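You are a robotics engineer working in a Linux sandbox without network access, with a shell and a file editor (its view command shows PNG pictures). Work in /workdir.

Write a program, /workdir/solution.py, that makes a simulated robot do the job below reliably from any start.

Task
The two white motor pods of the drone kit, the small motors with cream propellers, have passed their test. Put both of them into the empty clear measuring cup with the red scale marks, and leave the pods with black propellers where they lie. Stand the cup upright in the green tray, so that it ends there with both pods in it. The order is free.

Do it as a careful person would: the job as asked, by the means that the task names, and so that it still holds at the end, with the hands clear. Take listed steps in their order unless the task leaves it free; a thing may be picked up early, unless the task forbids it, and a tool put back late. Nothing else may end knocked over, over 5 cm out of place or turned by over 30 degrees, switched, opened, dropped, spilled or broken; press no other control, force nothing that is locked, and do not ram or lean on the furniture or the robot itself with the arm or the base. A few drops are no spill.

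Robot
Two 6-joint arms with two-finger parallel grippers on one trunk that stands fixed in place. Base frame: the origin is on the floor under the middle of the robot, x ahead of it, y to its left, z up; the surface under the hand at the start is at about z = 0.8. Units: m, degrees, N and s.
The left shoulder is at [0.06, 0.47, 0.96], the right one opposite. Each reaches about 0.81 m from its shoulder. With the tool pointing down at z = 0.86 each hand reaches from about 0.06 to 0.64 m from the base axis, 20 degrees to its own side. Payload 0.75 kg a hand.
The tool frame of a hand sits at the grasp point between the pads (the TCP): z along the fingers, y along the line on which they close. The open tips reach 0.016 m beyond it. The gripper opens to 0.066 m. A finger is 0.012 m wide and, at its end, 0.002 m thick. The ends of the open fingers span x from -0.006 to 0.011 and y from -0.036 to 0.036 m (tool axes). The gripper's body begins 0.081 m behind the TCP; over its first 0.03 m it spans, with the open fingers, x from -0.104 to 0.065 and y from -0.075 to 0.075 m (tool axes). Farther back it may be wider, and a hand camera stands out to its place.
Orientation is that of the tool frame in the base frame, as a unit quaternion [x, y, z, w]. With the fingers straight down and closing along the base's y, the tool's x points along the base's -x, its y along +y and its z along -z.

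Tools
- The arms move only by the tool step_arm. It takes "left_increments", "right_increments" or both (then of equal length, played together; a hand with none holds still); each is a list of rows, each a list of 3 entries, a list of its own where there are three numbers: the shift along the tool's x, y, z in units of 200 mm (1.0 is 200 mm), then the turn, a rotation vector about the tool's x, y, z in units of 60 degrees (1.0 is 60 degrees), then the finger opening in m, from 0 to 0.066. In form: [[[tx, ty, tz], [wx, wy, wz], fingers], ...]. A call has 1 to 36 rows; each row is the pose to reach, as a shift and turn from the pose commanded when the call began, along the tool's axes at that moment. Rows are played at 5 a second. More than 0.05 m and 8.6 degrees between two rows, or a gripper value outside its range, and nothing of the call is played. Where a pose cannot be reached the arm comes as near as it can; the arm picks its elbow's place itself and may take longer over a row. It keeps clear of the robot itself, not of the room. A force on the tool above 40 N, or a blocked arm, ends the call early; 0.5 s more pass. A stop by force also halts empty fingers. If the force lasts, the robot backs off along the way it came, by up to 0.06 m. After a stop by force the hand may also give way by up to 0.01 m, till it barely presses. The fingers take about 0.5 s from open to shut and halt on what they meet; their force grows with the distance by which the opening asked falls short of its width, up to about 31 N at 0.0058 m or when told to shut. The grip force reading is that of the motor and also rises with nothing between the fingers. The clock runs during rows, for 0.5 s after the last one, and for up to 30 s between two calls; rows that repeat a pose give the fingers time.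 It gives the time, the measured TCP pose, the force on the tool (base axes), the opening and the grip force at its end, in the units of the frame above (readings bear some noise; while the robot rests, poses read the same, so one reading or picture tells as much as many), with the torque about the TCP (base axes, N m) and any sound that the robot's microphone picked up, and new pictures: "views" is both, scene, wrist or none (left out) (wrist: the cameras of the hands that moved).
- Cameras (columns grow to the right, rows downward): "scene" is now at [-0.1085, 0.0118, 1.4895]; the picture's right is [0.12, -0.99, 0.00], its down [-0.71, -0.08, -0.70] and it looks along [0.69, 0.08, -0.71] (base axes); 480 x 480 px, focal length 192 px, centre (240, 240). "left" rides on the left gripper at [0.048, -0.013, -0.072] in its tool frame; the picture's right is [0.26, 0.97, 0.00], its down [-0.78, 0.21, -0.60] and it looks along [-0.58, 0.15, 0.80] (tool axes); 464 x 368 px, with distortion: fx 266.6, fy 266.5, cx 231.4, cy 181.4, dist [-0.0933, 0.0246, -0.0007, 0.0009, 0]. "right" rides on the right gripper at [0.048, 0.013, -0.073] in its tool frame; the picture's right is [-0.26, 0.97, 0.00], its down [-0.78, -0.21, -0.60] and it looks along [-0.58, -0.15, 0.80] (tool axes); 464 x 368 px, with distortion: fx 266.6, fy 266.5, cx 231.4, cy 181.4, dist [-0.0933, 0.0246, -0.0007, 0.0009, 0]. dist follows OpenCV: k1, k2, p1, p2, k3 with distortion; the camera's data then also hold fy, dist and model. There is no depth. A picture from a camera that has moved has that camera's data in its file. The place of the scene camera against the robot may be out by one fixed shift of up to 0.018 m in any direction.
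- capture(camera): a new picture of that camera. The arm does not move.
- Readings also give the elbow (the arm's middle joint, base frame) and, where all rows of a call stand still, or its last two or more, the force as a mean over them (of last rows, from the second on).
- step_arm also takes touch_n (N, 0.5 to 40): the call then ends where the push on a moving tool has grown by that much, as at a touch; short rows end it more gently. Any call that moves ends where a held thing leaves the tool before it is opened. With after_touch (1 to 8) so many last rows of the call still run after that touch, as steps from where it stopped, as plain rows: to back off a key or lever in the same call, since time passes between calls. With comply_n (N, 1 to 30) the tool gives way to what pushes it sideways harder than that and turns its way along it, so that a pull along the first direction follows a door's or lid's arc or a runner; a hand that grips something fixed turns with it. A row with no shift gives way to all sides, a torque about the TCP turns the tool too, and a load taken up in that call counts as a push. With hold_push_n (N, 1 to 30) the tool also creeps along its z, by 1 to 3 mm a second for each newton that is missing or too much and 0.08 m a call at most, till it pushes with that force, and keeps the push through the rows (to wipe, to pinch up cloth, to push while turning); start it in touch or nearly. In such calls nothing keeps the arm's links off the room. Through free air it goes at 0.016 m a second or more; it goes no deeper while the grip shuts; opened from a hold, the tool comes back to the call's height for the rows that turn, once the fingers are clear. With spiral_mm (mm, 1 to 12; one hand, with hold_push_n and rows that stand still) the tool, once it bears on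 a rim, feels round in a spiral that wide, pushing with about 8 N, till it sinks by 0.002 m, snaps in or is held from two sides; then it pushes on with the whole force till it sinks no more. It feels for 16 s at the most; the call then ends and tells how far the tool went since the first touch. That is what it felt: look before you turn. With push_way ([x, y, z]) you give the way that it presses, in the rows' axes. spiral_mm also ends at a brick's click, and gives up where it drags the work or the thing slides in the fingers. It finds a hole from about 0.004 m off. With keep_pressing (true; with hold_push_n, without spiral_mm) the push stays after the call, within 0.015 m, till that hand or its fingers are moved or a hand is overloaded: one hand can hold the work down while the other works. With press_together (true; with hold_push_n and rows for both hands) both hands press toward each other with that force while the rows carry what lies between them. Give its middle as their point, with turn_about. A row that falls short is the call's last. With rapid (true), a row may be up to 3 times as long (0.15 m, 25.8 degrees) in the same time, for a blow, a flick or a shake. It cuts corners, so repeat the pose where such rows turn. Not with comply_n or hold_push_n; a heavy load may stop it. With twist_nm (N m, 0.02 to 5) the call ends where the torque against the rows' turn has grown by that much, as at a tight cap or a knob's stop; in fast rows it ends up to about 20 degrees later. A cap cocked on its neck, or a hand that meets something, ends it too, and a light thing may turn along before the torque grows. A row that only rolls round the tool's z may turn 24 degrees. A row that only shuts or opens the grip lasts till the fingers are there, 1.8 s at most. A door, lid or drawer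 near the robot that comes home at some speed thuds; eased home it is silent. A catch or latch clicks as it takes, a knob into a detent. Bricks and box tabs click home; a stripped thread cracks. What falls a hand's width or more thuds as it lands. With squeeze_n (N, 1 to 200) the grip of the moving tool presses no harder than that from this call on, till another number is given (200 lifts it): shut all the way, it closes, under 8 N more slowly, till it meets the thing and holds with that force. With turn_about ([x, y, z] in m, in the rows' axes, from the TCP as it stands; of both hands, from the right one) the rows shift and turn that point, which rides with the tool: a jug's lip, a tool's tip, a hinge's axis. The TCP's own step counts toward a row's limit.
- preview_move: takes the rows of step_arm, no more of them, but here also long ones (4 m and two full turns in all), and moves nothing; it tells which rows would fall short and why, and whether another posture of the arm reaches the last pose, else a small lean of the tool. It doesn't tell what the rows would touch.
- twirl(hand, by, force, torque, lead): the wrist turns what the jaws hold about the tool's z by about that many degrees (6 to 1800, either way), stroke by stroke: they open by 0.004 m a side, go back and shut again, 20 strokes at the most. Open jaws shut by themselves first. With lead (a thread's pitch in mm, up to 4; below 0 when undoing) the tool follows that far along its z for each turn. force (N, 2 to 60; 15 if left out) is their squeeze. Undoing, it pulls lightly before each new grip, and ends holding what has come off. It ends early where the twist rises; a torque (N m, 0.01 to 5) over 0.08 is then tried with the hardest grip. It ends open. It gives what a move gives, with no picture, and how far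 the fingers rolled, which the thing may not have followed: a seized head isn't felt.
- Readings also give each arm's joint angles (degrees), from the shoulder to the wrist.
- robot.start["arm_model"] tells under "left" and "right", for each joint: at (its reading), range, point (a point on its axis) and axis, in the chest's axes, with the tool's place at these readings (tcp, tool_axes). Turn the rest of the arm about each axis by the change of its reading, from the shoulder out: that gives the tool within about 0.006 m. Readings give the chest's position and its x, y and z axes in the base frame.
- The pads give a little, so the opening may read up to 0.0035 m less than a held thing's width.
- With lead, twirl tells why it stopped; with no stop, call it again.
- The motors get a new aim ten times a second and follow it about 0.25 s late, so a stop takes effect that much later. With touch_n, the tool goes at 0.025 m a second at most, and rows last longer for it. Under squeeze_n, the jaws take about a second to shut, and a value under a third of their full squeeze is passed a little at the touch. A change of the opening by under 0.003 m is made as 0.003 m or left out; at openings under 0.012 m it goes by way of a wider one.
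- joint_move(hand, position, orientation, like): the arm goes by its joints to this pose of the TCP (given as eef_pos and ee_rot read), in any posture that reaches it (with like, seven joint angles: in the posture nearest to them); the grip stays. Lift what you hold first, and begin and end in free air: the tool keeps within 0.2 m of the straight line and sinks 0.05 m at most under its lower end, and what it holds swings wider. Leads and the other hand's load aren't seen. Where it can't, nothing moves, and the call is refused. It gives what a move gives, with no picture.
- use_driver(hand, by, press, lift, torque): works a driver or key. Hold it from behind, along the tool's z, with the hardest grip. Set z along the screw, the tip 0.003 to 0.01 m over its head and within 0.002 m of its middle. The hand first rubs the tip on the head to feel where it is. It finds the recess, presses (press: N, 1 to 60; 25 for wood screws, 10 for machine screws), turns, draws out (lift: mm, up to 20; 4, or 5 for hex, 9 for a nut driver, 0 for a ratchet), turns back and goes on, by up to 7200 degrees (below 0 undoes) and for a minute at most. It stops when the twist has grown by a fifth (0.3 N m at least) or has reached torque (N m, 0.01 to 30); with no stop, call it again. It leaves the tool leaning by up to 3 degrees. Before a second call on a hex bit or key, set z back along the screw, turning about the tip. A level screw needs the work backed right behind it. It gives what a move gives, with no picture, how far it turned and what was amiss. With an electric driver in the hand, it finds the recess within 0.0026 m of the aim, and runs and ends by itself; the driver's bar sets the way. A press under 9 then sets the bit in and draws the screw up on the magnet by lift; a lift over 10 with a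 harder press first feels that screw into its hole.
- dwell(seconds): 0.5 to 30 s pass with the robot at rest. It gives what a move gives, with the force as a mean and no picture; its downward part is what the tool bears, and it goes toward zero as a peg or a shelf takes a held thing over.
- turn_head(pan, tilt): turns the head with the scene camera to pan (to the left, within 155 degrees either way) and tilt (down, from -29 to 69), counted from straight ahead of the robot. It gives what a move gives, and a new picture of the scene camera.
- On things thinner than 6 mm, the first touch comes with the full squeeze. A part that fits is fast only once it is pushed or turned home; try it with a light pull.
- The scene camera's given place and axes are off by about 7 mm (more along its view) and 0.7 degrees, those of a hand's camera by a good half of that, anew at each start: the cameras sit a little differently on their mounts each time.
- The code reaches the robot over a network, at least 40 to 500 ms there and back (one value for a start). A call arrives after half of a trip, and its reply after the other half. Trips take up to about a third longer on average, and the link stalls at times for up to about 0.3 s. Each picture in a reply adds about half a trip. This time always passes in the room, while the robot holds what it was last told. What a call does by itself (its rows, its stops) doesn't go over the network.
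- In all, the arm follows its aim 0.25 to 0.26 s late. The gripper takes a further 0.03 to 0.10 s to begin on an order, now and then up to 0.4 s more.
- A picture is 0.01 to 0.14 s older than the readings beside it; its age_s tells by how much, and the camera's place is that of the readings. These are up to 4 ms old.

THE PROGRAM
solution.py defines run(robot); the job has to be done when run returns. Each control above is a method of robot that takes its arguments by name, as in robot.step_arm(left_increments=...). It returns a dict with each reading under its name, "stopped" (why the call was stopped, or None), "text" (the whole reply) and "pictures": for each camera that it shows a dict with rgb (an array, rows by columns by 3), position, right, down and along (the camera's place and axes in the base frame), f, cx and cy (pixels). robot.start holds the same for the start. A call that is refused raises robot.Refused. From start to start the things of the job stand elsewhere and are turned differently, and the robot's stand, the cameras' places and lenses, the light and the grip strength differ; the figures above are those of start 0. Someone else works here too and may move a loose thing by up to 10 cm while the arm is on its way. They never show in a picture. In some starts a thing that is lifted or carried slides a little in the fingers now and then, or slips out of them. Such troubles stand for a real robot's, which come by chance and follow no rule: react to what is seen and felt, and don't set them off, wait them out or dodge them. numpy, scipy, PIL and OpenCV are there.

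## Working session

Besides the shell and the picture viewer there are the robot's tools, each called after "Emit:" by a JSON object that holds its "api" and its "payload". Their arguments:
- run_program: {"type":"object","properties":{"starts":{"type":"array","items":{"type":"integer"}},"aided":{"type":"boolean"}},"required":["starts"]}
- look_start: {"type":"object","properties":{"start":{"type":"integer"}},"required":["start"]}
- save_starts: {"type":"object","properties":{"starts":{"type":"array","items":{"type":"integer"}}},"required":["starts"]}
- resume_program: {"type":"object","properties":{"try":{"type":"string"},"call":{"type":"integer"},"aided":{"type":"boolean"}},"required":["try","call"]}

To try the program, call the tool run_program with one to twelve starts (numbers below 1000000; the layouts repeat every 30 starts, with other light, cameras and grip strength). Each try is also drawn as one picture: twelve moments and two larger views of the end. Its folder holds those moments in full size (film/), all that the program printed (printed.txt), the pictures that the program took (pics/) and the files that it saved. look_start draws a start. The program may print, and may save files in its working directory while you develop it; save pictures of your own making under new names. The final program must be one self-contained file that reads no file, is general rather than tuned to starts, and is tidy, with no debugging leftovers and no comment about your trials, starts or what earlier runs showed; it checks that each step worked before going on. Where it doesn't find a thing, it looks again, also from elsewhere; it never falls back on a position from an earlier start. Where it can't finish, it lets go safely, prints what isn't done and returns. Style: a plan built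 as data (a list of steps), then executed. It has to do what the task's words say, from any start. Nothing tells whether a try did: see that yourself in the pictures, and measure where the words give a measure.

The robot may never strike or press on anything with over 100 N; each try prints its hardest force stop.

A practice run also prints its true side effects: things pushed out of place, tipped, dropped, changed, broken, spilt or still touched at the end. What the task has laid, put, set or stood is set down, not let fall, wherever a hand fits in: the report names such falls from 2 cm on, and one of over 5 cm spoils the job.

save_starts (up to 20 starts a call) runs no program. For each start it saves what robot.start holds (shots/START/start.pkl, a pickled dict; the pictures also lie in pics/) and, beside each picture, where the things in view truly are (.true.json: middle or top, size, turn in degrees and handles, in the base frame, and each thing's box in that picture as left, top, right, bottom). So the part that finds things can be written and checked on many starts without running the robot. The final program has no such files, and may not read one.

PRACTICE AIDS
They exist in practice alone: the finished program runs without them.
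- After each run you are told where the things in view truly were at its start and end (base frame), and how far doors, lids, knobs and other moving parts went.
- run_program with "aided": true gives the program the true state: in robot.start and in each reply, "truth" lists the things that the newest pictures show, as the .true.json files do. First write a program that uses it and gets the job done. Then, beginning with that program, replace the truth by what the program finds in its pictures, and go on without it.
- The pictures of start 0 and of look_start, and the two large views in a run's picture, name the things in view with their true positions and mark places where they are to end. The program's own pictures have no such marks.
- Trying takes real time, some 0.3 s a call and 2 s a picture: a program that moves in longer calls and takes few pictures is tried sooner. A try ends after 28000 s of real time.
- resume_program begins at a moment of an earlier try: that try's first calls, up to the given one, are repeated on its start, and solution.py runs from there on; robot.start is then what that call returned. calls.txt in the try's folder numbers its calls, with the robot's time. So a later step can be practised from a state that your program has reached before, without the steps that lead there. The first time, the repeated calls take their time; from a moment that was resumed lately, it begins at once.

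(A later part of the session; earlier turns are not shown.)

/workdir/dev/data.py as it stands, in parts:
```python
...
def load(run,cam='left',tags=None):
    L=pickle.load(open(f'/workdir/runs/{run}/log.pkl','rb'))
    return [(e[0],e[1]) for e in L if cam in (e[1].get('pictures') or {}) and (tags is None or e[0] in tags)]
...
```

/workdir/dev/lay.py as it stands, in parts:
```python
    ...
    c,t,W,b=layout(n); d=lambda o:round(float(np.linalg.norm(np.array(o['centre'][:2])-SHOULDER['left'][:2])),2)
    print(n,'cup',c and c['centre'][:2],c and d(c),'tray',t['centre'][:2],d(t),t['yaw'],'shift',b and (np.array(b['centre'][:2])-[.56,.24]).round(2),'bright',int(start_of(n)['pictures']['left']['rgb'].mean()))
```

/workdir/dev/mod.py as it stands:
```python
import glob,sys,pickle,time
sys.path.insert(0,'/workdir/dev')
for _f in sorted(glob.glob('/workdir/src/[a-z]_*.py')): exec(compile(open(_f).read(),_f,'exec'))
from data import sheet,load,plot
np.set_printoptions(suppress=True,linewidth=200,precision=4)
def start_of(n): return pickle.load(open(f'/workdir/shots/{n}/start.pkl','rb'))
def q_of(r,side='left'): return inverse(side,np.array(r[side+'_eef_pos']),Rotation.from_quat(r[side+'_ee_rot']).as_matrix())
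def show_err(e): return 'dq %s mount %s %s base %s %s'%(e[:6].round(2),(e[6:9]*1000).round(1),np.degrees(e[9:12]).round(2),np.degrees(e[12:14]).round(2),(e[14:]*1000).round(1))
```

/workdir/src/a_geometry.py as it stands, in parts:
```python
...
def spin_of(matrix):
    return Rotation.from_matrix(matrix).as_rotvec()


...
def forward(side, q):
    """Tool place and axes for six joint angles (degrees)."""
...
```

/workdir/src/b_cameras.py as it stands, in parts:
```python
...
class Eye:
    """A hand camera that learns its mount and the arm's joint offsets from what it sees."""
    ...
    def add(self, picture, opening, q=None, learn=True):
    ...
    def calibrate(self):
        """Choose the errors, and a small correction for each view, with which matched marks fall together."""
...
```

Emit:
{"api": "run_program", "payload": {"starts": [34,41,46], "aided": true}}

```text
start 34: the program ran to its end; ended at 109 s after 49 calls; force stops 0; side effects: none; picture: runs/013_start34/film.png
truly, at the start (base frame, m): white clockwise motor pod middle [0.704, 0.119, 0.82], turned 2.0 degrees; measuring cup middle [0.409, 0.111, 0.84], turned 132.0 degrees; white clockwise motor pod middle [0.628, 0.052, 0.816], turned -63.0 degrees; green pass tray top [0.319, -0.179, 0.803], turned 36.0 degrees; pass tray middle [0.319, -0.179, 0.811], turned 36.0 degrees; arm card middle [0.547, 0.184, 0.804], turned 177.0 degrees; zip bag middle [0.558, 0.068, 0.803], its own corners [[0.512, 0.1, 0.804], [0.508, 0.042, 0.805], [0.602, 0.036, 0.802], [0.606, 0.094, 0.805]], 100% lying open; charging lead middle [0.557, 0.07, 0.801]; USB plug middle [0.568, 0.074, 0.803], turned -124.0 degrees; guide cover middle [0.61, 0.19, 0.803], turned to -0.0 degrees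 (shut 0.0, open 178.0); build guide middle [0.61, 0.19, 0.802], turned -86.0 degrees; hub power key middle [0.573, 0.373, 0.806], slid to -0.0 (shut 0.0, open 0.002); arm card middle [0.641, 0.181, 0.806], turned 180.0 degrees; black anticlockwise motor pod middle [0.639, 0.116, 0.821], turned 87.0 degrees; arm card middle [0.647, 0.192, 0.804], turned -180.0 degrees; propeller middle [0.636, 0.073, 0.821], turned to 0.0 degrees (shut 0.0, open 360.0)
truly, at the end (base frame, m): measuring cup middle [0.409, 0.111, 0.84], turned 132.0 degrees; white clockwise motor pod middle [0.628, 0.052, 0.816], turned -63.0 degrees; green pass tray top [0.319, -0.179, 0.803], turned 36.0 degrees; micro plug middle [0.528, 0.056, 0.802], turned -93.0 degrees; zip bag middle [0.558, 0.068, 0.803], its own corners [[0.512, 0.1, 0.804], [0.508, 0.042, 0.805], [0.602, 0.036, 0.802], [0.606, 0.094, 0.805]], 100% lying open; charging lead middle [0.557, 0.07, 0.801]; USB plug middle [0.568, 0.074, 0.803], turned -124.0 degrees; guide cover middle [0.61, 0.19, 0.803], turned to -0.0 degrees (shut 0.0, open 178.0); build guide middle [0.61, 0.19, 0.802], turned -86.0 degrees; propeller middle [0.636, 0.073, 0.821], turned to 0.0 degrees (shut 0.0, open 360.0); black anticlockwise motor pod middle [0.639, 0.116, 0.821], turned 87.0 degrees; arm card middle [0.641, 0.181, 0.806], turned 180.0 degrees; arm card middle [0.582, -0.075, 0.801], turned -88.0 degrees; flight cell middle [0.56, -0.452, 0.804], turned 6.0 degrees; flight cell middle [0.568, -0.396, 0.804], turned -7.0 degrees; charger mode slider middle [0.652, -0.416, 0.838], slid to 0.0 (shut 0.0, open 0.032)
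truly, parts that move: guide cover turns from 0 (shut) to 178 (open) degrees: -0 at the start, -0 to -0 on the way, -0 at the end; hub power key slides from 0 (shut) to 2 (open) mm: -0 at the start, -0 to -0 on the way, -0 at the end; propeller turns from 0 (shut) to 360 (open) degrees: 0 at the start, 0 to 1.3 on the way, 0 at the end; throttle dial turns from 0 (shut) to 120 (open) degrees: 0 at the start, 0 to 0 on the way, 0 at the end; propeller turns from 0 (shut) to 360 (open) degrees: 1.3 at the start, 1.3 to 1.3 on the way, 1.3 at the end; propeller turns from 0 (shut) to 360 (open) degrees: 0 at the start, 0 to 0 on the way, 0 at the end; charger mode slider slides from 0 (shut) to 32 (open) mm: 0 at the start, 0 to 0 on the way, 0 at the end; thrust stand switch turns from 0 (shut) to 24 (open) degrees: 0 at the start, 0 to 0 on the way, 0 at the end

start 41: the program ran to its end; ended at 87 s after 47 calls; force stops 3, the hardest at 40 N; side effects: none; picture: runs/013_start41/film.png
truly, at the start (base frame, m): white clockwise motor pod middle [0.654, 0.069, 0.82], turned 2.0 degrees; measuring cup middle [0.227, 0.045, 0.84], turned 178.0 degrees; white clockwise motor pod middle [0.578, 0.002, 0.816], turned -63.0 degrees; green pass tray top [0.388, -0.19, 0.803], turned -97.0 degrees; pass tray middle [0.388, -0.19, 0.811], turned -97.0 degrees; arm card middle [0.497, 0.134, 0.804], turned 177.0 degrees; zip bag middle [0.508, 0.018, 0.803], its own corners [[0.462, 0.05, 0.804], [0.458, -0.008, 0.805], [0.552, -0.014, 0.802], [0.556, 0.044, 0.805]], 100% lying open; charging lead middle [0.507, 0.02, 0.801]; USB plug middle [0.518, 0.024, 0.803], turned -124.0 degrees; guide cover middle [0.56, 0.141, 0.803], turned to -0.0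 degrees (shut 0.0, open 178.0); build guide middle [0.56, 0.141, 0.802], turned -86.0 degrees; arm card middle [0.532, -0.124, 0.801], turned -88.0 degrees; hub power key middle [0.523, 0.323, 0.806], slid to -0.0 (shut 0.0, open 0.002); arm card middle [0.591, 0.131, 0.806], turned 180.0 degrees; black anticlockwise motor pod middle [0.589, 0.066, 0.821], turned 87.0 degrees; arm card middle [0.597, 0.142, 0.804], turned -180.0 degrees
truly, at the end (base frame, m): white clockwise motor pod middle [0.654, 0.069, 0.82], turned 2.0 degrees; measuring cup middle [0.227, 0.045, 0.84], turned 178.0 degrees; white clockwise motor pod middle [0.578, 0.002, 0.816], turned -63.0 degrees; green pass tray top [0.388, -0.19, 0.803], turned -97.0 degrees; charger mode slider middle [0.602, -0.466, 0.838], slid to 0.0 (shut 0.0, open 0.032); flight cell middle [0.518, -0.446, 0.804], turned -7.0 degrees; flight cell middle [0.51, -0.502, 0.804], turned 6.0 degrees; throttle dial middle [0.6, -0.32, 0.852], turned to 0.0 degrees (shut 0.0, open 120.0); charger start key middle [0.603, -0.536, 0.833], slid to -0.0 (shut 0.0, open 0.002); flight cell middle [0.518, -0.558, 0.804], turned 19.0 degrees; zip bag middle [0.508, 0.018, 0.803], its own corners [[0.462, 0.05, 0.804], [0.458, -0.008, 0.805], [0.552, -0.014, 0.802], [0.556, 0.044, 0.805]], 100% lying open; charging lead middle [0.507, 0.02, 0.801]; pass tray middle [0.388, -0.19, 0.811], turned -97.0 degrees; arm card middle [0.497, 0.134, 0.804], turned 177.0 degrees; cell charger middle [0.64, -0.5, 0.817], turned -90.0 degrees; flight cell middle [0.51, -0.614, 0.804], turned 32.0 degrees
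truly, parts that move: guide cover turns from 0 (shut) to 178 (open) degrees: -0 at the start, -0 to -0 on the way, -0 at the end; hub power key slides from 0 (shut) to 2 (open) mm: -0 at the start, -0 to -0 on the way, -0 at the end; throttle dial turns from 0 (shut) to 120 (open) degrees: 0 at the start, 0 to 0 on the way, 0 at the end; charger start key slides from 0 (shut) to 2 (open) mm: -0 at the start, -0 to -0 on the way, -0 at the end; propeller turns from 0 (shut) to 360 (open) degrees: 1.3 at the start, 1.3 to 1.3 on the way, 1.3 at the end; test key slides from 0 (shut) to 2 (open) mm: -0 at the start, -0 to -0 on the way, -0 at the end; charger mode slider slides from 0 (shut) to 32 (open) mm: 0 at the start, 0 to 0 on the way, 0 at the end; thrust stand switch turns from 0 (shut) to 24 (open) degrees: 0 at the start, 0 to 0 on the way, 0 at the end

start 46: the program ran to its end; ended at 97 s after 50 calls; force stops 0; side effects: none; picture: runs/013_start46/film.png
truly, at the start (base frame, m): white clockwise motor pod middle [0.704, 0.119, 0.82], turned 2.0 degrees; measuring cup middle [0.307, -0.01, 0.84], turned 87.0 degrees; white clockwise motor pod middle [0.628, 0.052, 0.816], turned -63.0 degrees; green pass tray top [0.463, -0.077, 0.803], turned -174.0 degrees; pass tray middle [0.463, -0.077, 0.811], turned -174.0 degrees; arm card middle [0.547, 0.184, 0.804], turned 177.0 degrees; arm card middle [0.582, -0.075, 0.801], turned -88.0 degrees; zip bag middle [0.558, 0.068, 0.803], its own corners [[0.512, 0.1, 0.804], [0.508, 0.042, 0.805], [0.602, 0.036, 0.802], [0.606, 0.094, 0.805]], 100% lying open; charging lead middle [0.557, 0.07, 0.801]; USB plug middle [0.568, 0.074, 0.803], turned -124.0 degrees; guide cover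 middle [0.61, 0.19, 0.803], turned to -0.0 degrees (shut 0.0, open 178.0); build guide middle [0.61, 0.19, 0.802], turned -86.0 degrees; black anticlockwise motor pod middle [0.639, 0.116, 0.821], turned 87.0 degrees; propeller middle [0.636, 0.073, 0.821], turned to 0.0 degrees (shut 0.0, open 360.0); hub power key middle [0.573, 0.373, 0.806], slid to -0.0 (shut 0.0, open 0.002)
truly, at the end (base frame, m): white clockwise motor pod middle [0.704, 0.119, 0.82], turned 2.0 degrees; measuring cup middle [0.33, 0.046, 0.84], turned 87.0 degrees; white clockwise motor pod middle [0.628, 0.052, 0.816], turned -63.0 degrees; pass tray middle [0.463, -0.077, 0.811], turned -174.0 degrees; flight cell middle [0.56, -0.452, 0.804], turned 6.0 degrees; charger mode slider middle [0.652, -0.416, 0.838], slid to 0.0 (shut 0.0, open 0.032); flight cell middle [0.568, -0.396, 0.804], turned -7.0 degrees; flight cell middle [0.568, -0.508, 0.804], turned 19.0 degrees; flight cell middle [0.56, -0.564, 0.804], turned 32.0 degrees; micro plug middle [0.528, 0.056, 0.802], turned -93.0 degrees; cell charger middle [0.69, -0.45, 0.817], turned -90.0 degrees; zip bag middle [0.558, 0.068, 0.803], its own corners [[0.512, 0.1, 0.804], [0.508, 0.042, 0.805], [0.602, 0.036, 0.802], [0.606, 0.094, 0.805]], 100% lying open; charging lead middle [0.557, 0.07, 0.801]; arm card middle [0.582, -0.075, 0.801], turned -88.0 degrees; USB plug middle [0.568, 0.074, 0.803], turned -124.0 degrees; spare clockwise propeller middle [0.554, -0.666, 0.807], turned -98.0 degrees
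truly, parts that move: guide cover turns from 0 (shut) to 178 (open) degrees: -0 at the start, -0 to -0 on the way, -0 at the end; propeller turns from 0 (shut) to 360 (open) degrees: 0 at the start, 0 to 1.3 on the way, 1.3 at the end; hub power key slides from 0 (shut) to 2 (open) mm: -0 at the start, -0 to -0 on the way, -0 at the end; throttle dial turns from 0 (shut) to 120 (open) degrees: 0 at the start, 0 to 0 on the way, 0 at the end; thrust stand switch turns from 0 (shut) to 24 (open) degrees: 0 at the start, 0 to 0 on the way, 0 at the end; charger mode slider slides from 0 (shut) to 32 (open) mm: 0 at the start, 0 to 0 on the way, 0 at the end; propeller turns from 0 (shut) to 360 (open) degrees: 0 at the start, 0 to 0 on the way, 0 at the end; propeller turns from 0 (shut) to 360 (open) degrees: 1.3 at the start, 1.3 to 1.3 on the way, 1.3 at the end
```

```bash
cd /workdir/dev; cat ../runs/013_start*/out.txt; python - <<'E'
from mod import *
for n in (41,34,46):
  L=pickle.load(open(f'../runs/013_start{n}/log.pkl','rb')); S=[(i,e) for i,e in enumerate(L) if 'left_ft_force' in e[1]]
  print(n,'max force',[int(np.linalg.norm(e[1]['left_ft_force'])) for i,e in S])
  for k,(i,e) in enumerate(S):
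    if e[1].get('stopped'): print(i+1,'from',q_of(S[k-1][1][1]).round(0),'at',q_of(e[1]).round(0),e[1]['left_eef_pos'],e[1]['left_ft_force'],len(e[2]['left_increments']),e[1]['t']-S[k-1][1][1]['t'],e[1]['text'][:250])
E
```

```text
[ 0.0003  0.5211  0.0477  4.2921 -1.6503 -1.37   -0.0003 -0.0036 -0.0029 -0.0103  0.0021  0.0008 -0.0019 -0.009   0.0003] {(0.704, 0.119, 0.82): 1, (0.628, 0.052, 0.816): 1}
[ 0.001   0.7203 -0.0457  4.3099 -1.6526 -1.3766 -0.0001 -0.0035 -0.0033 -0.0099  0.002   0.0008 -0.0024 -0.0099  0.0004]
[0.4063 0.0983 0.8   ] 0.7081520456253299
[ 0.0017  0.6695 -0.0241  4.2956 -1.6424 -1.3824 -0.0001 -0.0035 -0.0035 -0.0101  0.0021  0.0008 -0.002  -0.01    0.0001]
[ 0.0012  0.4793  0.2357  1.9856 -1.5837 -2.0155 -0.0019 -0.0008  0.0005  0.004  -0.001   0.0005 -0.0011 -0.0071 -0.0003] {(0.654, 0.069, 0.82): 1, (0.578, 0.002, 0.816): 1}
STOPPED 29 stopped in row 8 (left hand): the force on the tool passed its limit at 40 N (the readings are from after the stop); the commanded pose is now the measured one
STOPPED 31 stopped in row 3 (left hand): the force on the tool passed its limit at 40 N (the readings are from after the stop); the commanded pose is now the measured one
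STOPPED 35 stopped in row 12 (left hand): the force on the tool passed its limit at 40 N (the readings are from after the stop); the commanded pose is now the measured one
[-0.0009  0.5922  0.1904  1.9626 -1.5457 -1.9677 -0.002  -0.001   0.0006  0.0043 -0.001   0.0006 -0.0009 -0.0071  0.0007]
[0.227  0.0419 0.8   ] 0.63721353940244
[ 0.0022  0.6096  0.1906  1.9565 -1.5576 -1.965  -0.002  -0.001   0.0007  0.0041 -0.001   0.0006 -0.0012 -0.0086  0.0003]
[-0.0001 -0.0689 -0.1296 -2.8393  0.0055 -2.2276  0.0033  0.0022 -0.005  -0.007   0.0003 -0.0001  0.0034  0.0023  0.001 ] {(0.704, 0.119, 0.82): 1, (0.628, 0.052, 0.816): 1}
[ 0.002  -0.1925  0.3032 -2.9179 -0.3769 -2.1649  0.0035  0.0021 -0.0063 -0.007  -0.0006 -0.0001  0.0031  0.007   0.0019]
[ 0.3143 -0.004   0.8   ] 0.7024767937933563
[ 0.003  -0.0994  0.3027 -2.9462 -0.3698 -2.1432  0.0036  0.002  -0.0066 -0.0071 -0.0005 -0.0001  0.0021  0.0059  0.0017]
41 max force [3, 2, 2, 8, 9, 17, 14, 14, 17, 19, 9, 21, 18, 32, 35, 3, 1, 4, 5, 20, 29, 18, 18, 11, 18, 15]
29 from [ 34.  57.  27.  14.  65. 139.] at [ 39.  56.  29.   3.  65. 123.] [0.5803, 0.0323, 0.9292] [-0.2, 0.6, 1.0] 11 2.6000000000000014 t: 51.1
left_eef_pos: [0.5803, 0.0323, 0.9292]
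left_ee_rot: [-0.651, 0.715, -0.256, 0.014]
left_ft_force: [-0.2, 0.6, 1.0]
left_moment: [0.19, 0.03, -0.02]
left_grip_width: 0.0659
left_finger_force: 0.0
left_joint angles: [39.3, 56.0, 0.0, 29.4, 3.0,
31 from [ 39.  56.  29.   3.  65. 123.] at [ 39.  54.  31.   4.  64. 123.] [0.5816, 0.0331, 0.944] [-0.2, 0.8, 4.7] 12 1.5 t: 52.6
left_eef_pos: [0.5816, 0.0331, 0.944]
left_ee_rot: [-0.646, 0.714, -0.27, 0.013]
left_ft_force: [-0.2, 0.8, 4.7]
left_moment: [0.17, 0.31, -0.08]
left_grip_width: 0.0659
left_finger_force: 0.0
left_joint angles: [39.0, 54.2, 0.0, 30.6, 3.5, 6
35 from [40. 61. 16. -2. 91.  4.] at [ 41.  53.  30. -14.  78. -28.] [0.5675, 0.0832, 0.946] [14.6, -13.2, 5.0] 22 3.5 t: 61.6
left_eef_pos: [0.5675, 0.0832, 0.946]
left_ee_rot: [0.559, 0.805, 0.098, 0.174]
left_ft_force: [14.6, -13.2, 5.0]
left_moment: [0.19, 0.06, 0.06]
left_grip_width: 0.0659
left_finger_force: 0.0
left_joint angles: [41.5, 53.2, 0.0, 29.6, -13.7,
34 max force [4, 2, 9, 5, 4, 13, 14, 13, 15, 18, 8, 21, 15, 21, 35, 32, 30, 35, 10, 8, 6, 31, 30, 14, 7, 17, 20, 18]
46 max force [1, 1, 12, 6, 5, 13, 12, 12, 13, 18, 5, 8, 6, 21, 31, 29, 8, 17, 4, 5, 22, 32, 27, 28, 19, 17, 17, 19, 23]
```

```bash
cd /workdir/dev; cat > f1.py <<'E'
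from mod import *
def jac(q):
    p,R=forward('left',q); J=[]
    for d in np.eye(6)*1e-3:
        p2,R2=forward('left',q+d); J.append(np.r_[p2-p,spin_of(R2@R.T)]/np.radians(1e-3))
    return np.array(J).T
if __name__=='__main__':
  for run in ('013_start41','013_start34','013_start46','011_start7'):
    L=pickle.load(open(f'../runs/{run}/log.pkl','rb')); S=[e[1] for e in L if 'left_ft_force' in e[1]]; print(run)
    for a,b in zip(S,S[1:]):
        q=q_of(b); d=q-q_of(a); t=jac(q).T@np.r_[b['left_ft_force'],b['left_moment']]
        if q[2]<(62 if '013' in run else 70): print('  q',q[:3].round(0),'moved',d[:3].round(0),'tau',t[:5].round(2),'F %.0f'%np.linalg.norm(b['left_ft_force']),'STOP' if b.get('stopped') else '')
E
python f1.py
```

```text
013_start41
  q [29. 48. 48.] moved [ -2.  29. -31.] tau [ 2.62  2.96  7.16 -0.39  5.47] F 33 
  q [41. 50. 42.] moved [12.  2. -6.] tau [-0.6   3.83  7.79  0.14  6.07] F 36 
  q [34. 57. 27.] moved [ -8.   7. -14.] tau [ 0.16 -2.02 -1.33  0.08 -0.43] F 4 
  q [39. 56. 29.] moved [ 6. -0.  2.] tau [-0.2  -0.52 -0.17 -0.18  0.14] F 1 STOP
  q [39. 54. 31.] moved [-0. -2.  2.] tau [-0.25 -2.84 -1.45  0.03 -0.02] F 5 STOP
  q [40. 61. 16.] moved [  0.   7. -14.] tau [-0.13 -1.23 -0.1  -0.05  0.91] F 5 
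  q [41. 53. 30.] moved [ 2. -8. 14.] tau [ 0.99 -3.29 -4.52 -0.18 -3.87] F 20 STOP
  q [36. 56. 23.] moved [-5.  3. -6.] tau [-0.81  2.82  5.29 -0.07  5.95] F 29 
013_start34
  q [24. 54. 37.] moved [ -8.  35. -43.] tau [ 0.52  1.79  4.05 -0.39  3.56] F 22 
  q [34. 57. 28.] moved [10.  3. -9.] tau [-0.93  3.45  6.16  0.04  5.82] F 35 
  q [35. 45. 54.] moved [  1. -12.  26.] tau [-0.36 -0.67 -6.08 -0.3  -4.44] F 32 
  q [27. 50. 43.] moved [ -8.   5. -11.] tau [ 1.67  3.04  6.5  -0.32  4.98] F 31 
  q [32. 47. 45.] moved [ 5. -4.  2.] tau [ 0.36 -1.45 -6.7   0.16 -5.63] F 36 
  q [37. 46. 47.] moved [ 5. -0.  2.] tau [-0.06 -3.88 -3.78 -0.43 -1.77] F 11 
  q [42. 49. 49.] moved [5. 3. 2.] tau [ 0.34 -3.9  -3.3  -0.67 -1.29] F 8 
  q [43. 49. 50.] moved [1. 0. 0.] tau [ 0.04 -3.53 -2.74 -0.63 -0.87] F 7 
  q [36. 46. 52.] moved [-8. -3.  3.] tau [ 3.18  0.39 -5.11 -0.01 -4.58] F 32 
  q [39. 45. 57.] moved [ 4. -1.  5.] tau [ 2.45  1.12 -4.57 -0.27 -3.93] F 30 
  q [28. 44. 57.] moved [-11.  -1.  -1.] tau [ 0.52  2.73 -0.8  -0.01 -1.19] F 15 
013_start46
  q [33. 58. 28.] moved [  1.  39. -51.] tau [-0.18  1.34  3.43 -0.15  3.63] F 21 
  q [35. 46. 53.] moved [  2. -11.  25.] tau [-0.85  0.3  -5.18 -0.14 -4.11] F 31 
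  q [27. 52. 42.] moved [ -8.   6. -11.] tau [ 2.3   3.04  6.09 -0.3   4.81] F 30 
  q [31. 49. 41.] moved [ 4. -3. -1.] tau [-1.04  3.56  1.21 -0.24 -0.53] F 8 
  q [35. 49. 40.] moved [ 5.  0. -0.] tau [-1.04  0.49  2.98 -0.02  2.96] F 17 
  q [40. 53. 39.] moved [ 4.  3. -1.] tau [ 0.7  -2.44 -1.69 -0.09 -0.47] F 5 
  q [41. 53. 39.] moved [1. 1. 0.] tau [ 0.14 -3.06 -2.12 -0.28 -0.62] F 5 
  q [33. 49. 46.] moved [-7. -4.  7.] tau [ 0.74  1.2  -2.95 -0.02 -3.4 ] F 22 
  q [34. 54. 37.] moved [ 1.  5. -9.] tau [-1.08  2.96  6.3   0.06  5.43] F 32 
  q [39. 44. 59.] moved [ 5. -9. 23.] tau [ 1.85  0.8  -4.55 -0.09 -3.58] F 28 
  q [28. 52. 41.] moved [-11.   7. -18.] tau [ 0.85  2.29  5.56 -0.07  4.48] F 28 
  q [71. 38. 58.] moved [  6.  17. -29.] tau [-1.24  2.47  6.21  0.07  4.35] F 24 
011_start7
  q [30. 45. 69.] moved [-1.  1. -1.] tau [-0.7   1.09  5.35  0.29  3.63] F 21 
  q [30. 45. 69.] moved [ 0.  0. -0.] tau [-0.39 -0.72  1.77  0.19  1.61] F 10 
  q [30. 44. 69.] moved [ 0. -1. -1.] tau [0.07 4.86 2.39 0.27 0.09] F 9 
```

```bash
cd /workdir/dev; cat > rp.py <<'E'
from mod import *
import os,lay
def replay(run,cal=(3,8,16),fresh=False):
    f=f'/tmp/rp_{run}.pkl'
    if os.path.exists(f) and not fresh:
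        E=pickle.load(open(f,'rb')); return E
    L=pickle.load(open(f'../runs/{run}/log.pkl','rb')); n=int(run.split('start')[1])
    st=pickle.load(open(f'../runs/{run}/start.pkl','rb')) if os.path.exists(f'../runs/{run}/start.pkl') else start_of(n)
    E=Eye('left',st); w=.066
    for e in L:
        w=e[1].get('left_grip_width',w)
        if e[0]=='capture':
            v=E.add(e[1]['pictures']['left'],w); v.truth=e[1].get('truth')
            if len(E.views)-1 in cal: E.calibrate()
    E.calibrate(); pickle.dump(E,open(f,'wb')); return E
E
ls ../shots | tr '\n' ' '
```

```text
0 1 10 11 12 13 14 15 16 17 18 19 2 20 21 22 23 24 25 26 27 28 29 3 4 5 6 7 8 9 
```

Emit:
{"api": "save_starts", "payload": {"starts": [34,41,46]}}

```text
shots/34: start.pkl, pics/000_scene.true.json, pics/000_right.true.json, pics/000_left.true.json
shots/41: start.pkl, pics/000_scene.true.json, pics/000_right.true.json, pics/000_left.true.json
shots/46: start.pkl, pics/000_scene.true.json, pics/000_right.true.json, pics/000_left.true.json
```

```bash
cd /workdir; ls -la . src dev runs; wc -l src/*.py
```

```text
.:
total 76
drwxr-xr-x  8 agent agent  4096 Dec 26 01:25 .
drwxr-xr-x 22 root  root   4096 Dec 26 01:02 ..
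drwxr-xr-x  2 agent agent  4096 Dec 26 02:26 dev
drwxr-xr-x  2 agent agent  4096 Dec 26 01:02 pics
drwxr-xr-x 16 agent agent  4096 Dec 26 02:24 runs
drwxr-xr-x 35 agent agent  4096 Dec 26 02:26 shots
-rw-r--r--  1 agent agent 41288 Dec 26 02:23 solution.py
drwxr-xr-x  2 agent agent  4096 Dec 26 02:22 src
drwxr-xr-x  3 agent agent  4096 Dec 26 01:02 start0

dev:
total 316
drwxr-xr-x 2 agent agent  4096 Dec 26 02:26 .
drwxr-xr-x 8 agent agent  4096 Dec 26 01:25 ..
-rw-r--r-- 1 agent agent 34400 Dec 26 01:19 007_start4_ba.pkl
-rw-r--r-- 1 agent agent 40592 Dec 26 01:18 007_start7_ba.pkl
-rw-r--r-- 1 agent agent  3391 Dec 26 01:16 ba0.py
-rw-r--r-- 1 agent agent  2381 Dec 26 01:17 ba1.py
-rw-r--r-- 1 agent agent  1483 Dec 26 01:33 data.py
-rw-r--r-- 1 agent agent  2384 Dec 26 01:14 e2.py
-rw-r--r-- 1 agent agent   860 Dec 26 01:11 e3.py
-rw-r--r-- 1 agent agent   706 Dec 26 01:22 e4.py
-rw-r--r-- 1 agent agent  2124 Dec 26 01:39 e5.py
-rw-r--r-- 1 agent agent   971 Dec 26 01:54 e6.py
-rw-r--r-- 1 agent agent   578 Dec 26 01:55 e7.py
-rw-r--r-- 1 agent agent   994 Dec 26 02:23 e8.py
-rw-r--r-- 1 agent agent   729 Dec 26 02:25 f1.py
-rw-r--r-- 1 agent agent  2166 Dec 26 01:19 fitk.py
-rw-r--r-- 1 agent agent  1458 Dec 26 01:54 g1.py
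-rw-r--r-- 1 agent agent   924 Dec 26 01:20 geo.py
-rw-r--r-- 1 agent agent  1142 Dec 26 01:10 kin.py
-rw-r--r-- 1 agent agent   747 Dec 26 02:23 lay.py
-rw-r--r-- 1 agent agent  1750 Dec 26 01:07 lib0.py
-rw-r--r-- 1 agent agent  2300 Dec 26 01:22 lib1.py
-rwxr-xr-x 1 agent agent    79 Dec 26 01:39 mk.sh
-rw-r--r-- 1 agent agent   635 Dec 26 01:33 mod.py
-rw-r--r-- 1 agent agent   318 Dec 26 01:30 p1.py
-rw-r--r-- 1 agent agent  1365 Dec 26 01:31 p2.py
-rw-r--r-- 1 agent agent   278 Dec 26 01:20 podA.pkl
-rw-r--r-- 1 agent agent  1107 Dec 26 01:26 podfit.py
-rw-r--r-- 1 agent agent  3274 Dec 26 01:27 podfit2.py
-rw-r--r-- 1 agent agent  1813 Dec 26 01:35 podgeo.py
-rw-r--r-- 1 agent agent   906 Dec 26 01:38 podposes7.pkl
-rw-r--r-- 1 agent agent   690 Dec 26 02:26 rp.py
-rw-r--r-- 1 agent agent   483 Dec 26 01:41 sh.py
-rw-r--r-- 1 agent agent  3943 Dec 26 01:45 sim.py
-rw-r--r-- 1 agent agent  1452 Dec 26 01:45 sim2.py
-rw-r--r-- 1 agent agent  1064 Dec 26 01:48 sim3.py
-rw-r--r-- 1 agent agent  1241 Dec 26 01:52 sim4.py
-rw-r--r-- 1 agent agent  6103 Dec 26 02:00 simb.py
-rw-r--r-- 1 agent agent  1613 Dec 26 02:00 simc.py
-rw-r--r-- 1 agent agent  1045 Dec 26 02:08 simd.py
-rw-r--r-- 1 agent agent  3103 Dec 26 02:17 sime.py
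-rw-r--r-- 1 agent agent   566 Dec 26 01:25 t1.py
-rw-r--r-- 1 agent agent   273 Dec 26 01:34 t2.py
-rw-r--r-- 1 agent agent  1360 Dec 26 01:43 tr.py
-rw-r--r-- 1 agent agent  1514 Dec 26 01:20 tri.py
-rw-r--r-- 1 agent agent  1209 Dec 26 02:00 u1.py
-rw-r--r-- 1 agent agent  5638 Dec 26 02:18 u2.py
-rw-r--r-- 1 agent agent   847 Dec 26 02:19 u3.py
-rw-r--r-- 1 agent agent   345 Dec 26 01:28 v1.py
-rw-r--r-- 1 agent agent   472 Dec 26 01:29 v2.py
-rw-r--r-- 1 agent agent   963 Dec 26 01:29 v3.py
-rw-r--r-- 1 agent agent  1707 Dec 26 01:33 v4.py
-rw-r--r-- 1 agent agent  1233 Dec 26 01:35 v5.py
-rw-r--r-- 1 agent agent   964 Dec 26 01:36 v6.py
-rw-r--r-- 1 agent agent   923 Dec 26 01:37 v7.py
-rw-r--r-- 1 agent agent   882 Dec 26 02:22 w1.py
-rw-r--r-- 1 agent agent   810 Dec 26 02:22 w2.py
-rw-r--r-- 1 agent agent  4886 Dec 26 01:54 x7.py
-rw-r--r-- 1 agent agent  1329 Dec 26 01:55 xlib.py

runs:
total 64
drwxr-xr-x 16 agent agent 4096 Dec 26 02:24 .
drwxr-xr-x  8 agent agent 4096 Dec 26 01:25 ..
drwxr-xr-x  3 agent agent 4096 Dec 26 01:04 002_start1
drwxr-xr-x  4 agent agent 4096 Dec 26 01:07 004_start6
drwxr-xr-x  4 agent agent 4096 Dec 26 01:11 005_start7
drwxr-xr-x  4 agent agent 4096 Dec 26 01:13 006_start7
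drwxr-xr-x  4 agent agent 4096 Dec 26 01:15 007_start4
drwxr-xr-x  4 agent agent 4096 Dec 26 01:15 007_start7
drwxr-xr-x  4 agent agent 4096 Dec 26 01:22 008_start7
drwxr-xr-x  4 agent agent 4096 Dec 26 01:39 009_start7
drwxr-xr-x  4 agent agent 4096 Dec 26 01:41 010_start7
drwxr-xr-x  4 agent agent 4096 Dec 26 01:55 011_start7
drwxr-xr-x  4 agent agent 4096 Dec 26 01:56 012_start7
drwxr-xr-x  4 agent agent 4096 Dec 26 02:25 013_start34
drwxr-xr-x  4 agent agent 4096 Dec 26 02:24 013_start41
drwxr-xr-x  4 agent agent 4096 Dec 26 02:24 013_start46

src:
total 56
drwxr-xr-x 2 agent agent  4096 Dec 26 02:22 .
drwxr-xr-x 8 agent agent  4096 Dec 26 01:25 ..
-rw-r--r-- 1 agent agent  3556 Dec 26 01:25 a_geometry.py
-rw-r--r-- 1 agent agent 12950 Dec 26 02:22 b_cameras.py
-rw-r--r-- 1 agent agent  7122 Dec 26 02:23 c_arms.py
-rw-r--r-- 1 agent agent  1456 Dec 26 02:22 c_hand.py
-rw-r--r-- 1 agent agent  2359 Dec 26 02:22 d_cup.py
-rw-r--r-- 1 agent agent 11522 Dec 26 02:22 e_pods.py
   98 src/a_geometry.py
  253 src/b_cameras.py
  140 src/c_arms.py
   28 src/c_hand.py
   46 src/d_cup.py
  219 src/e_pods.py
  784 total
```

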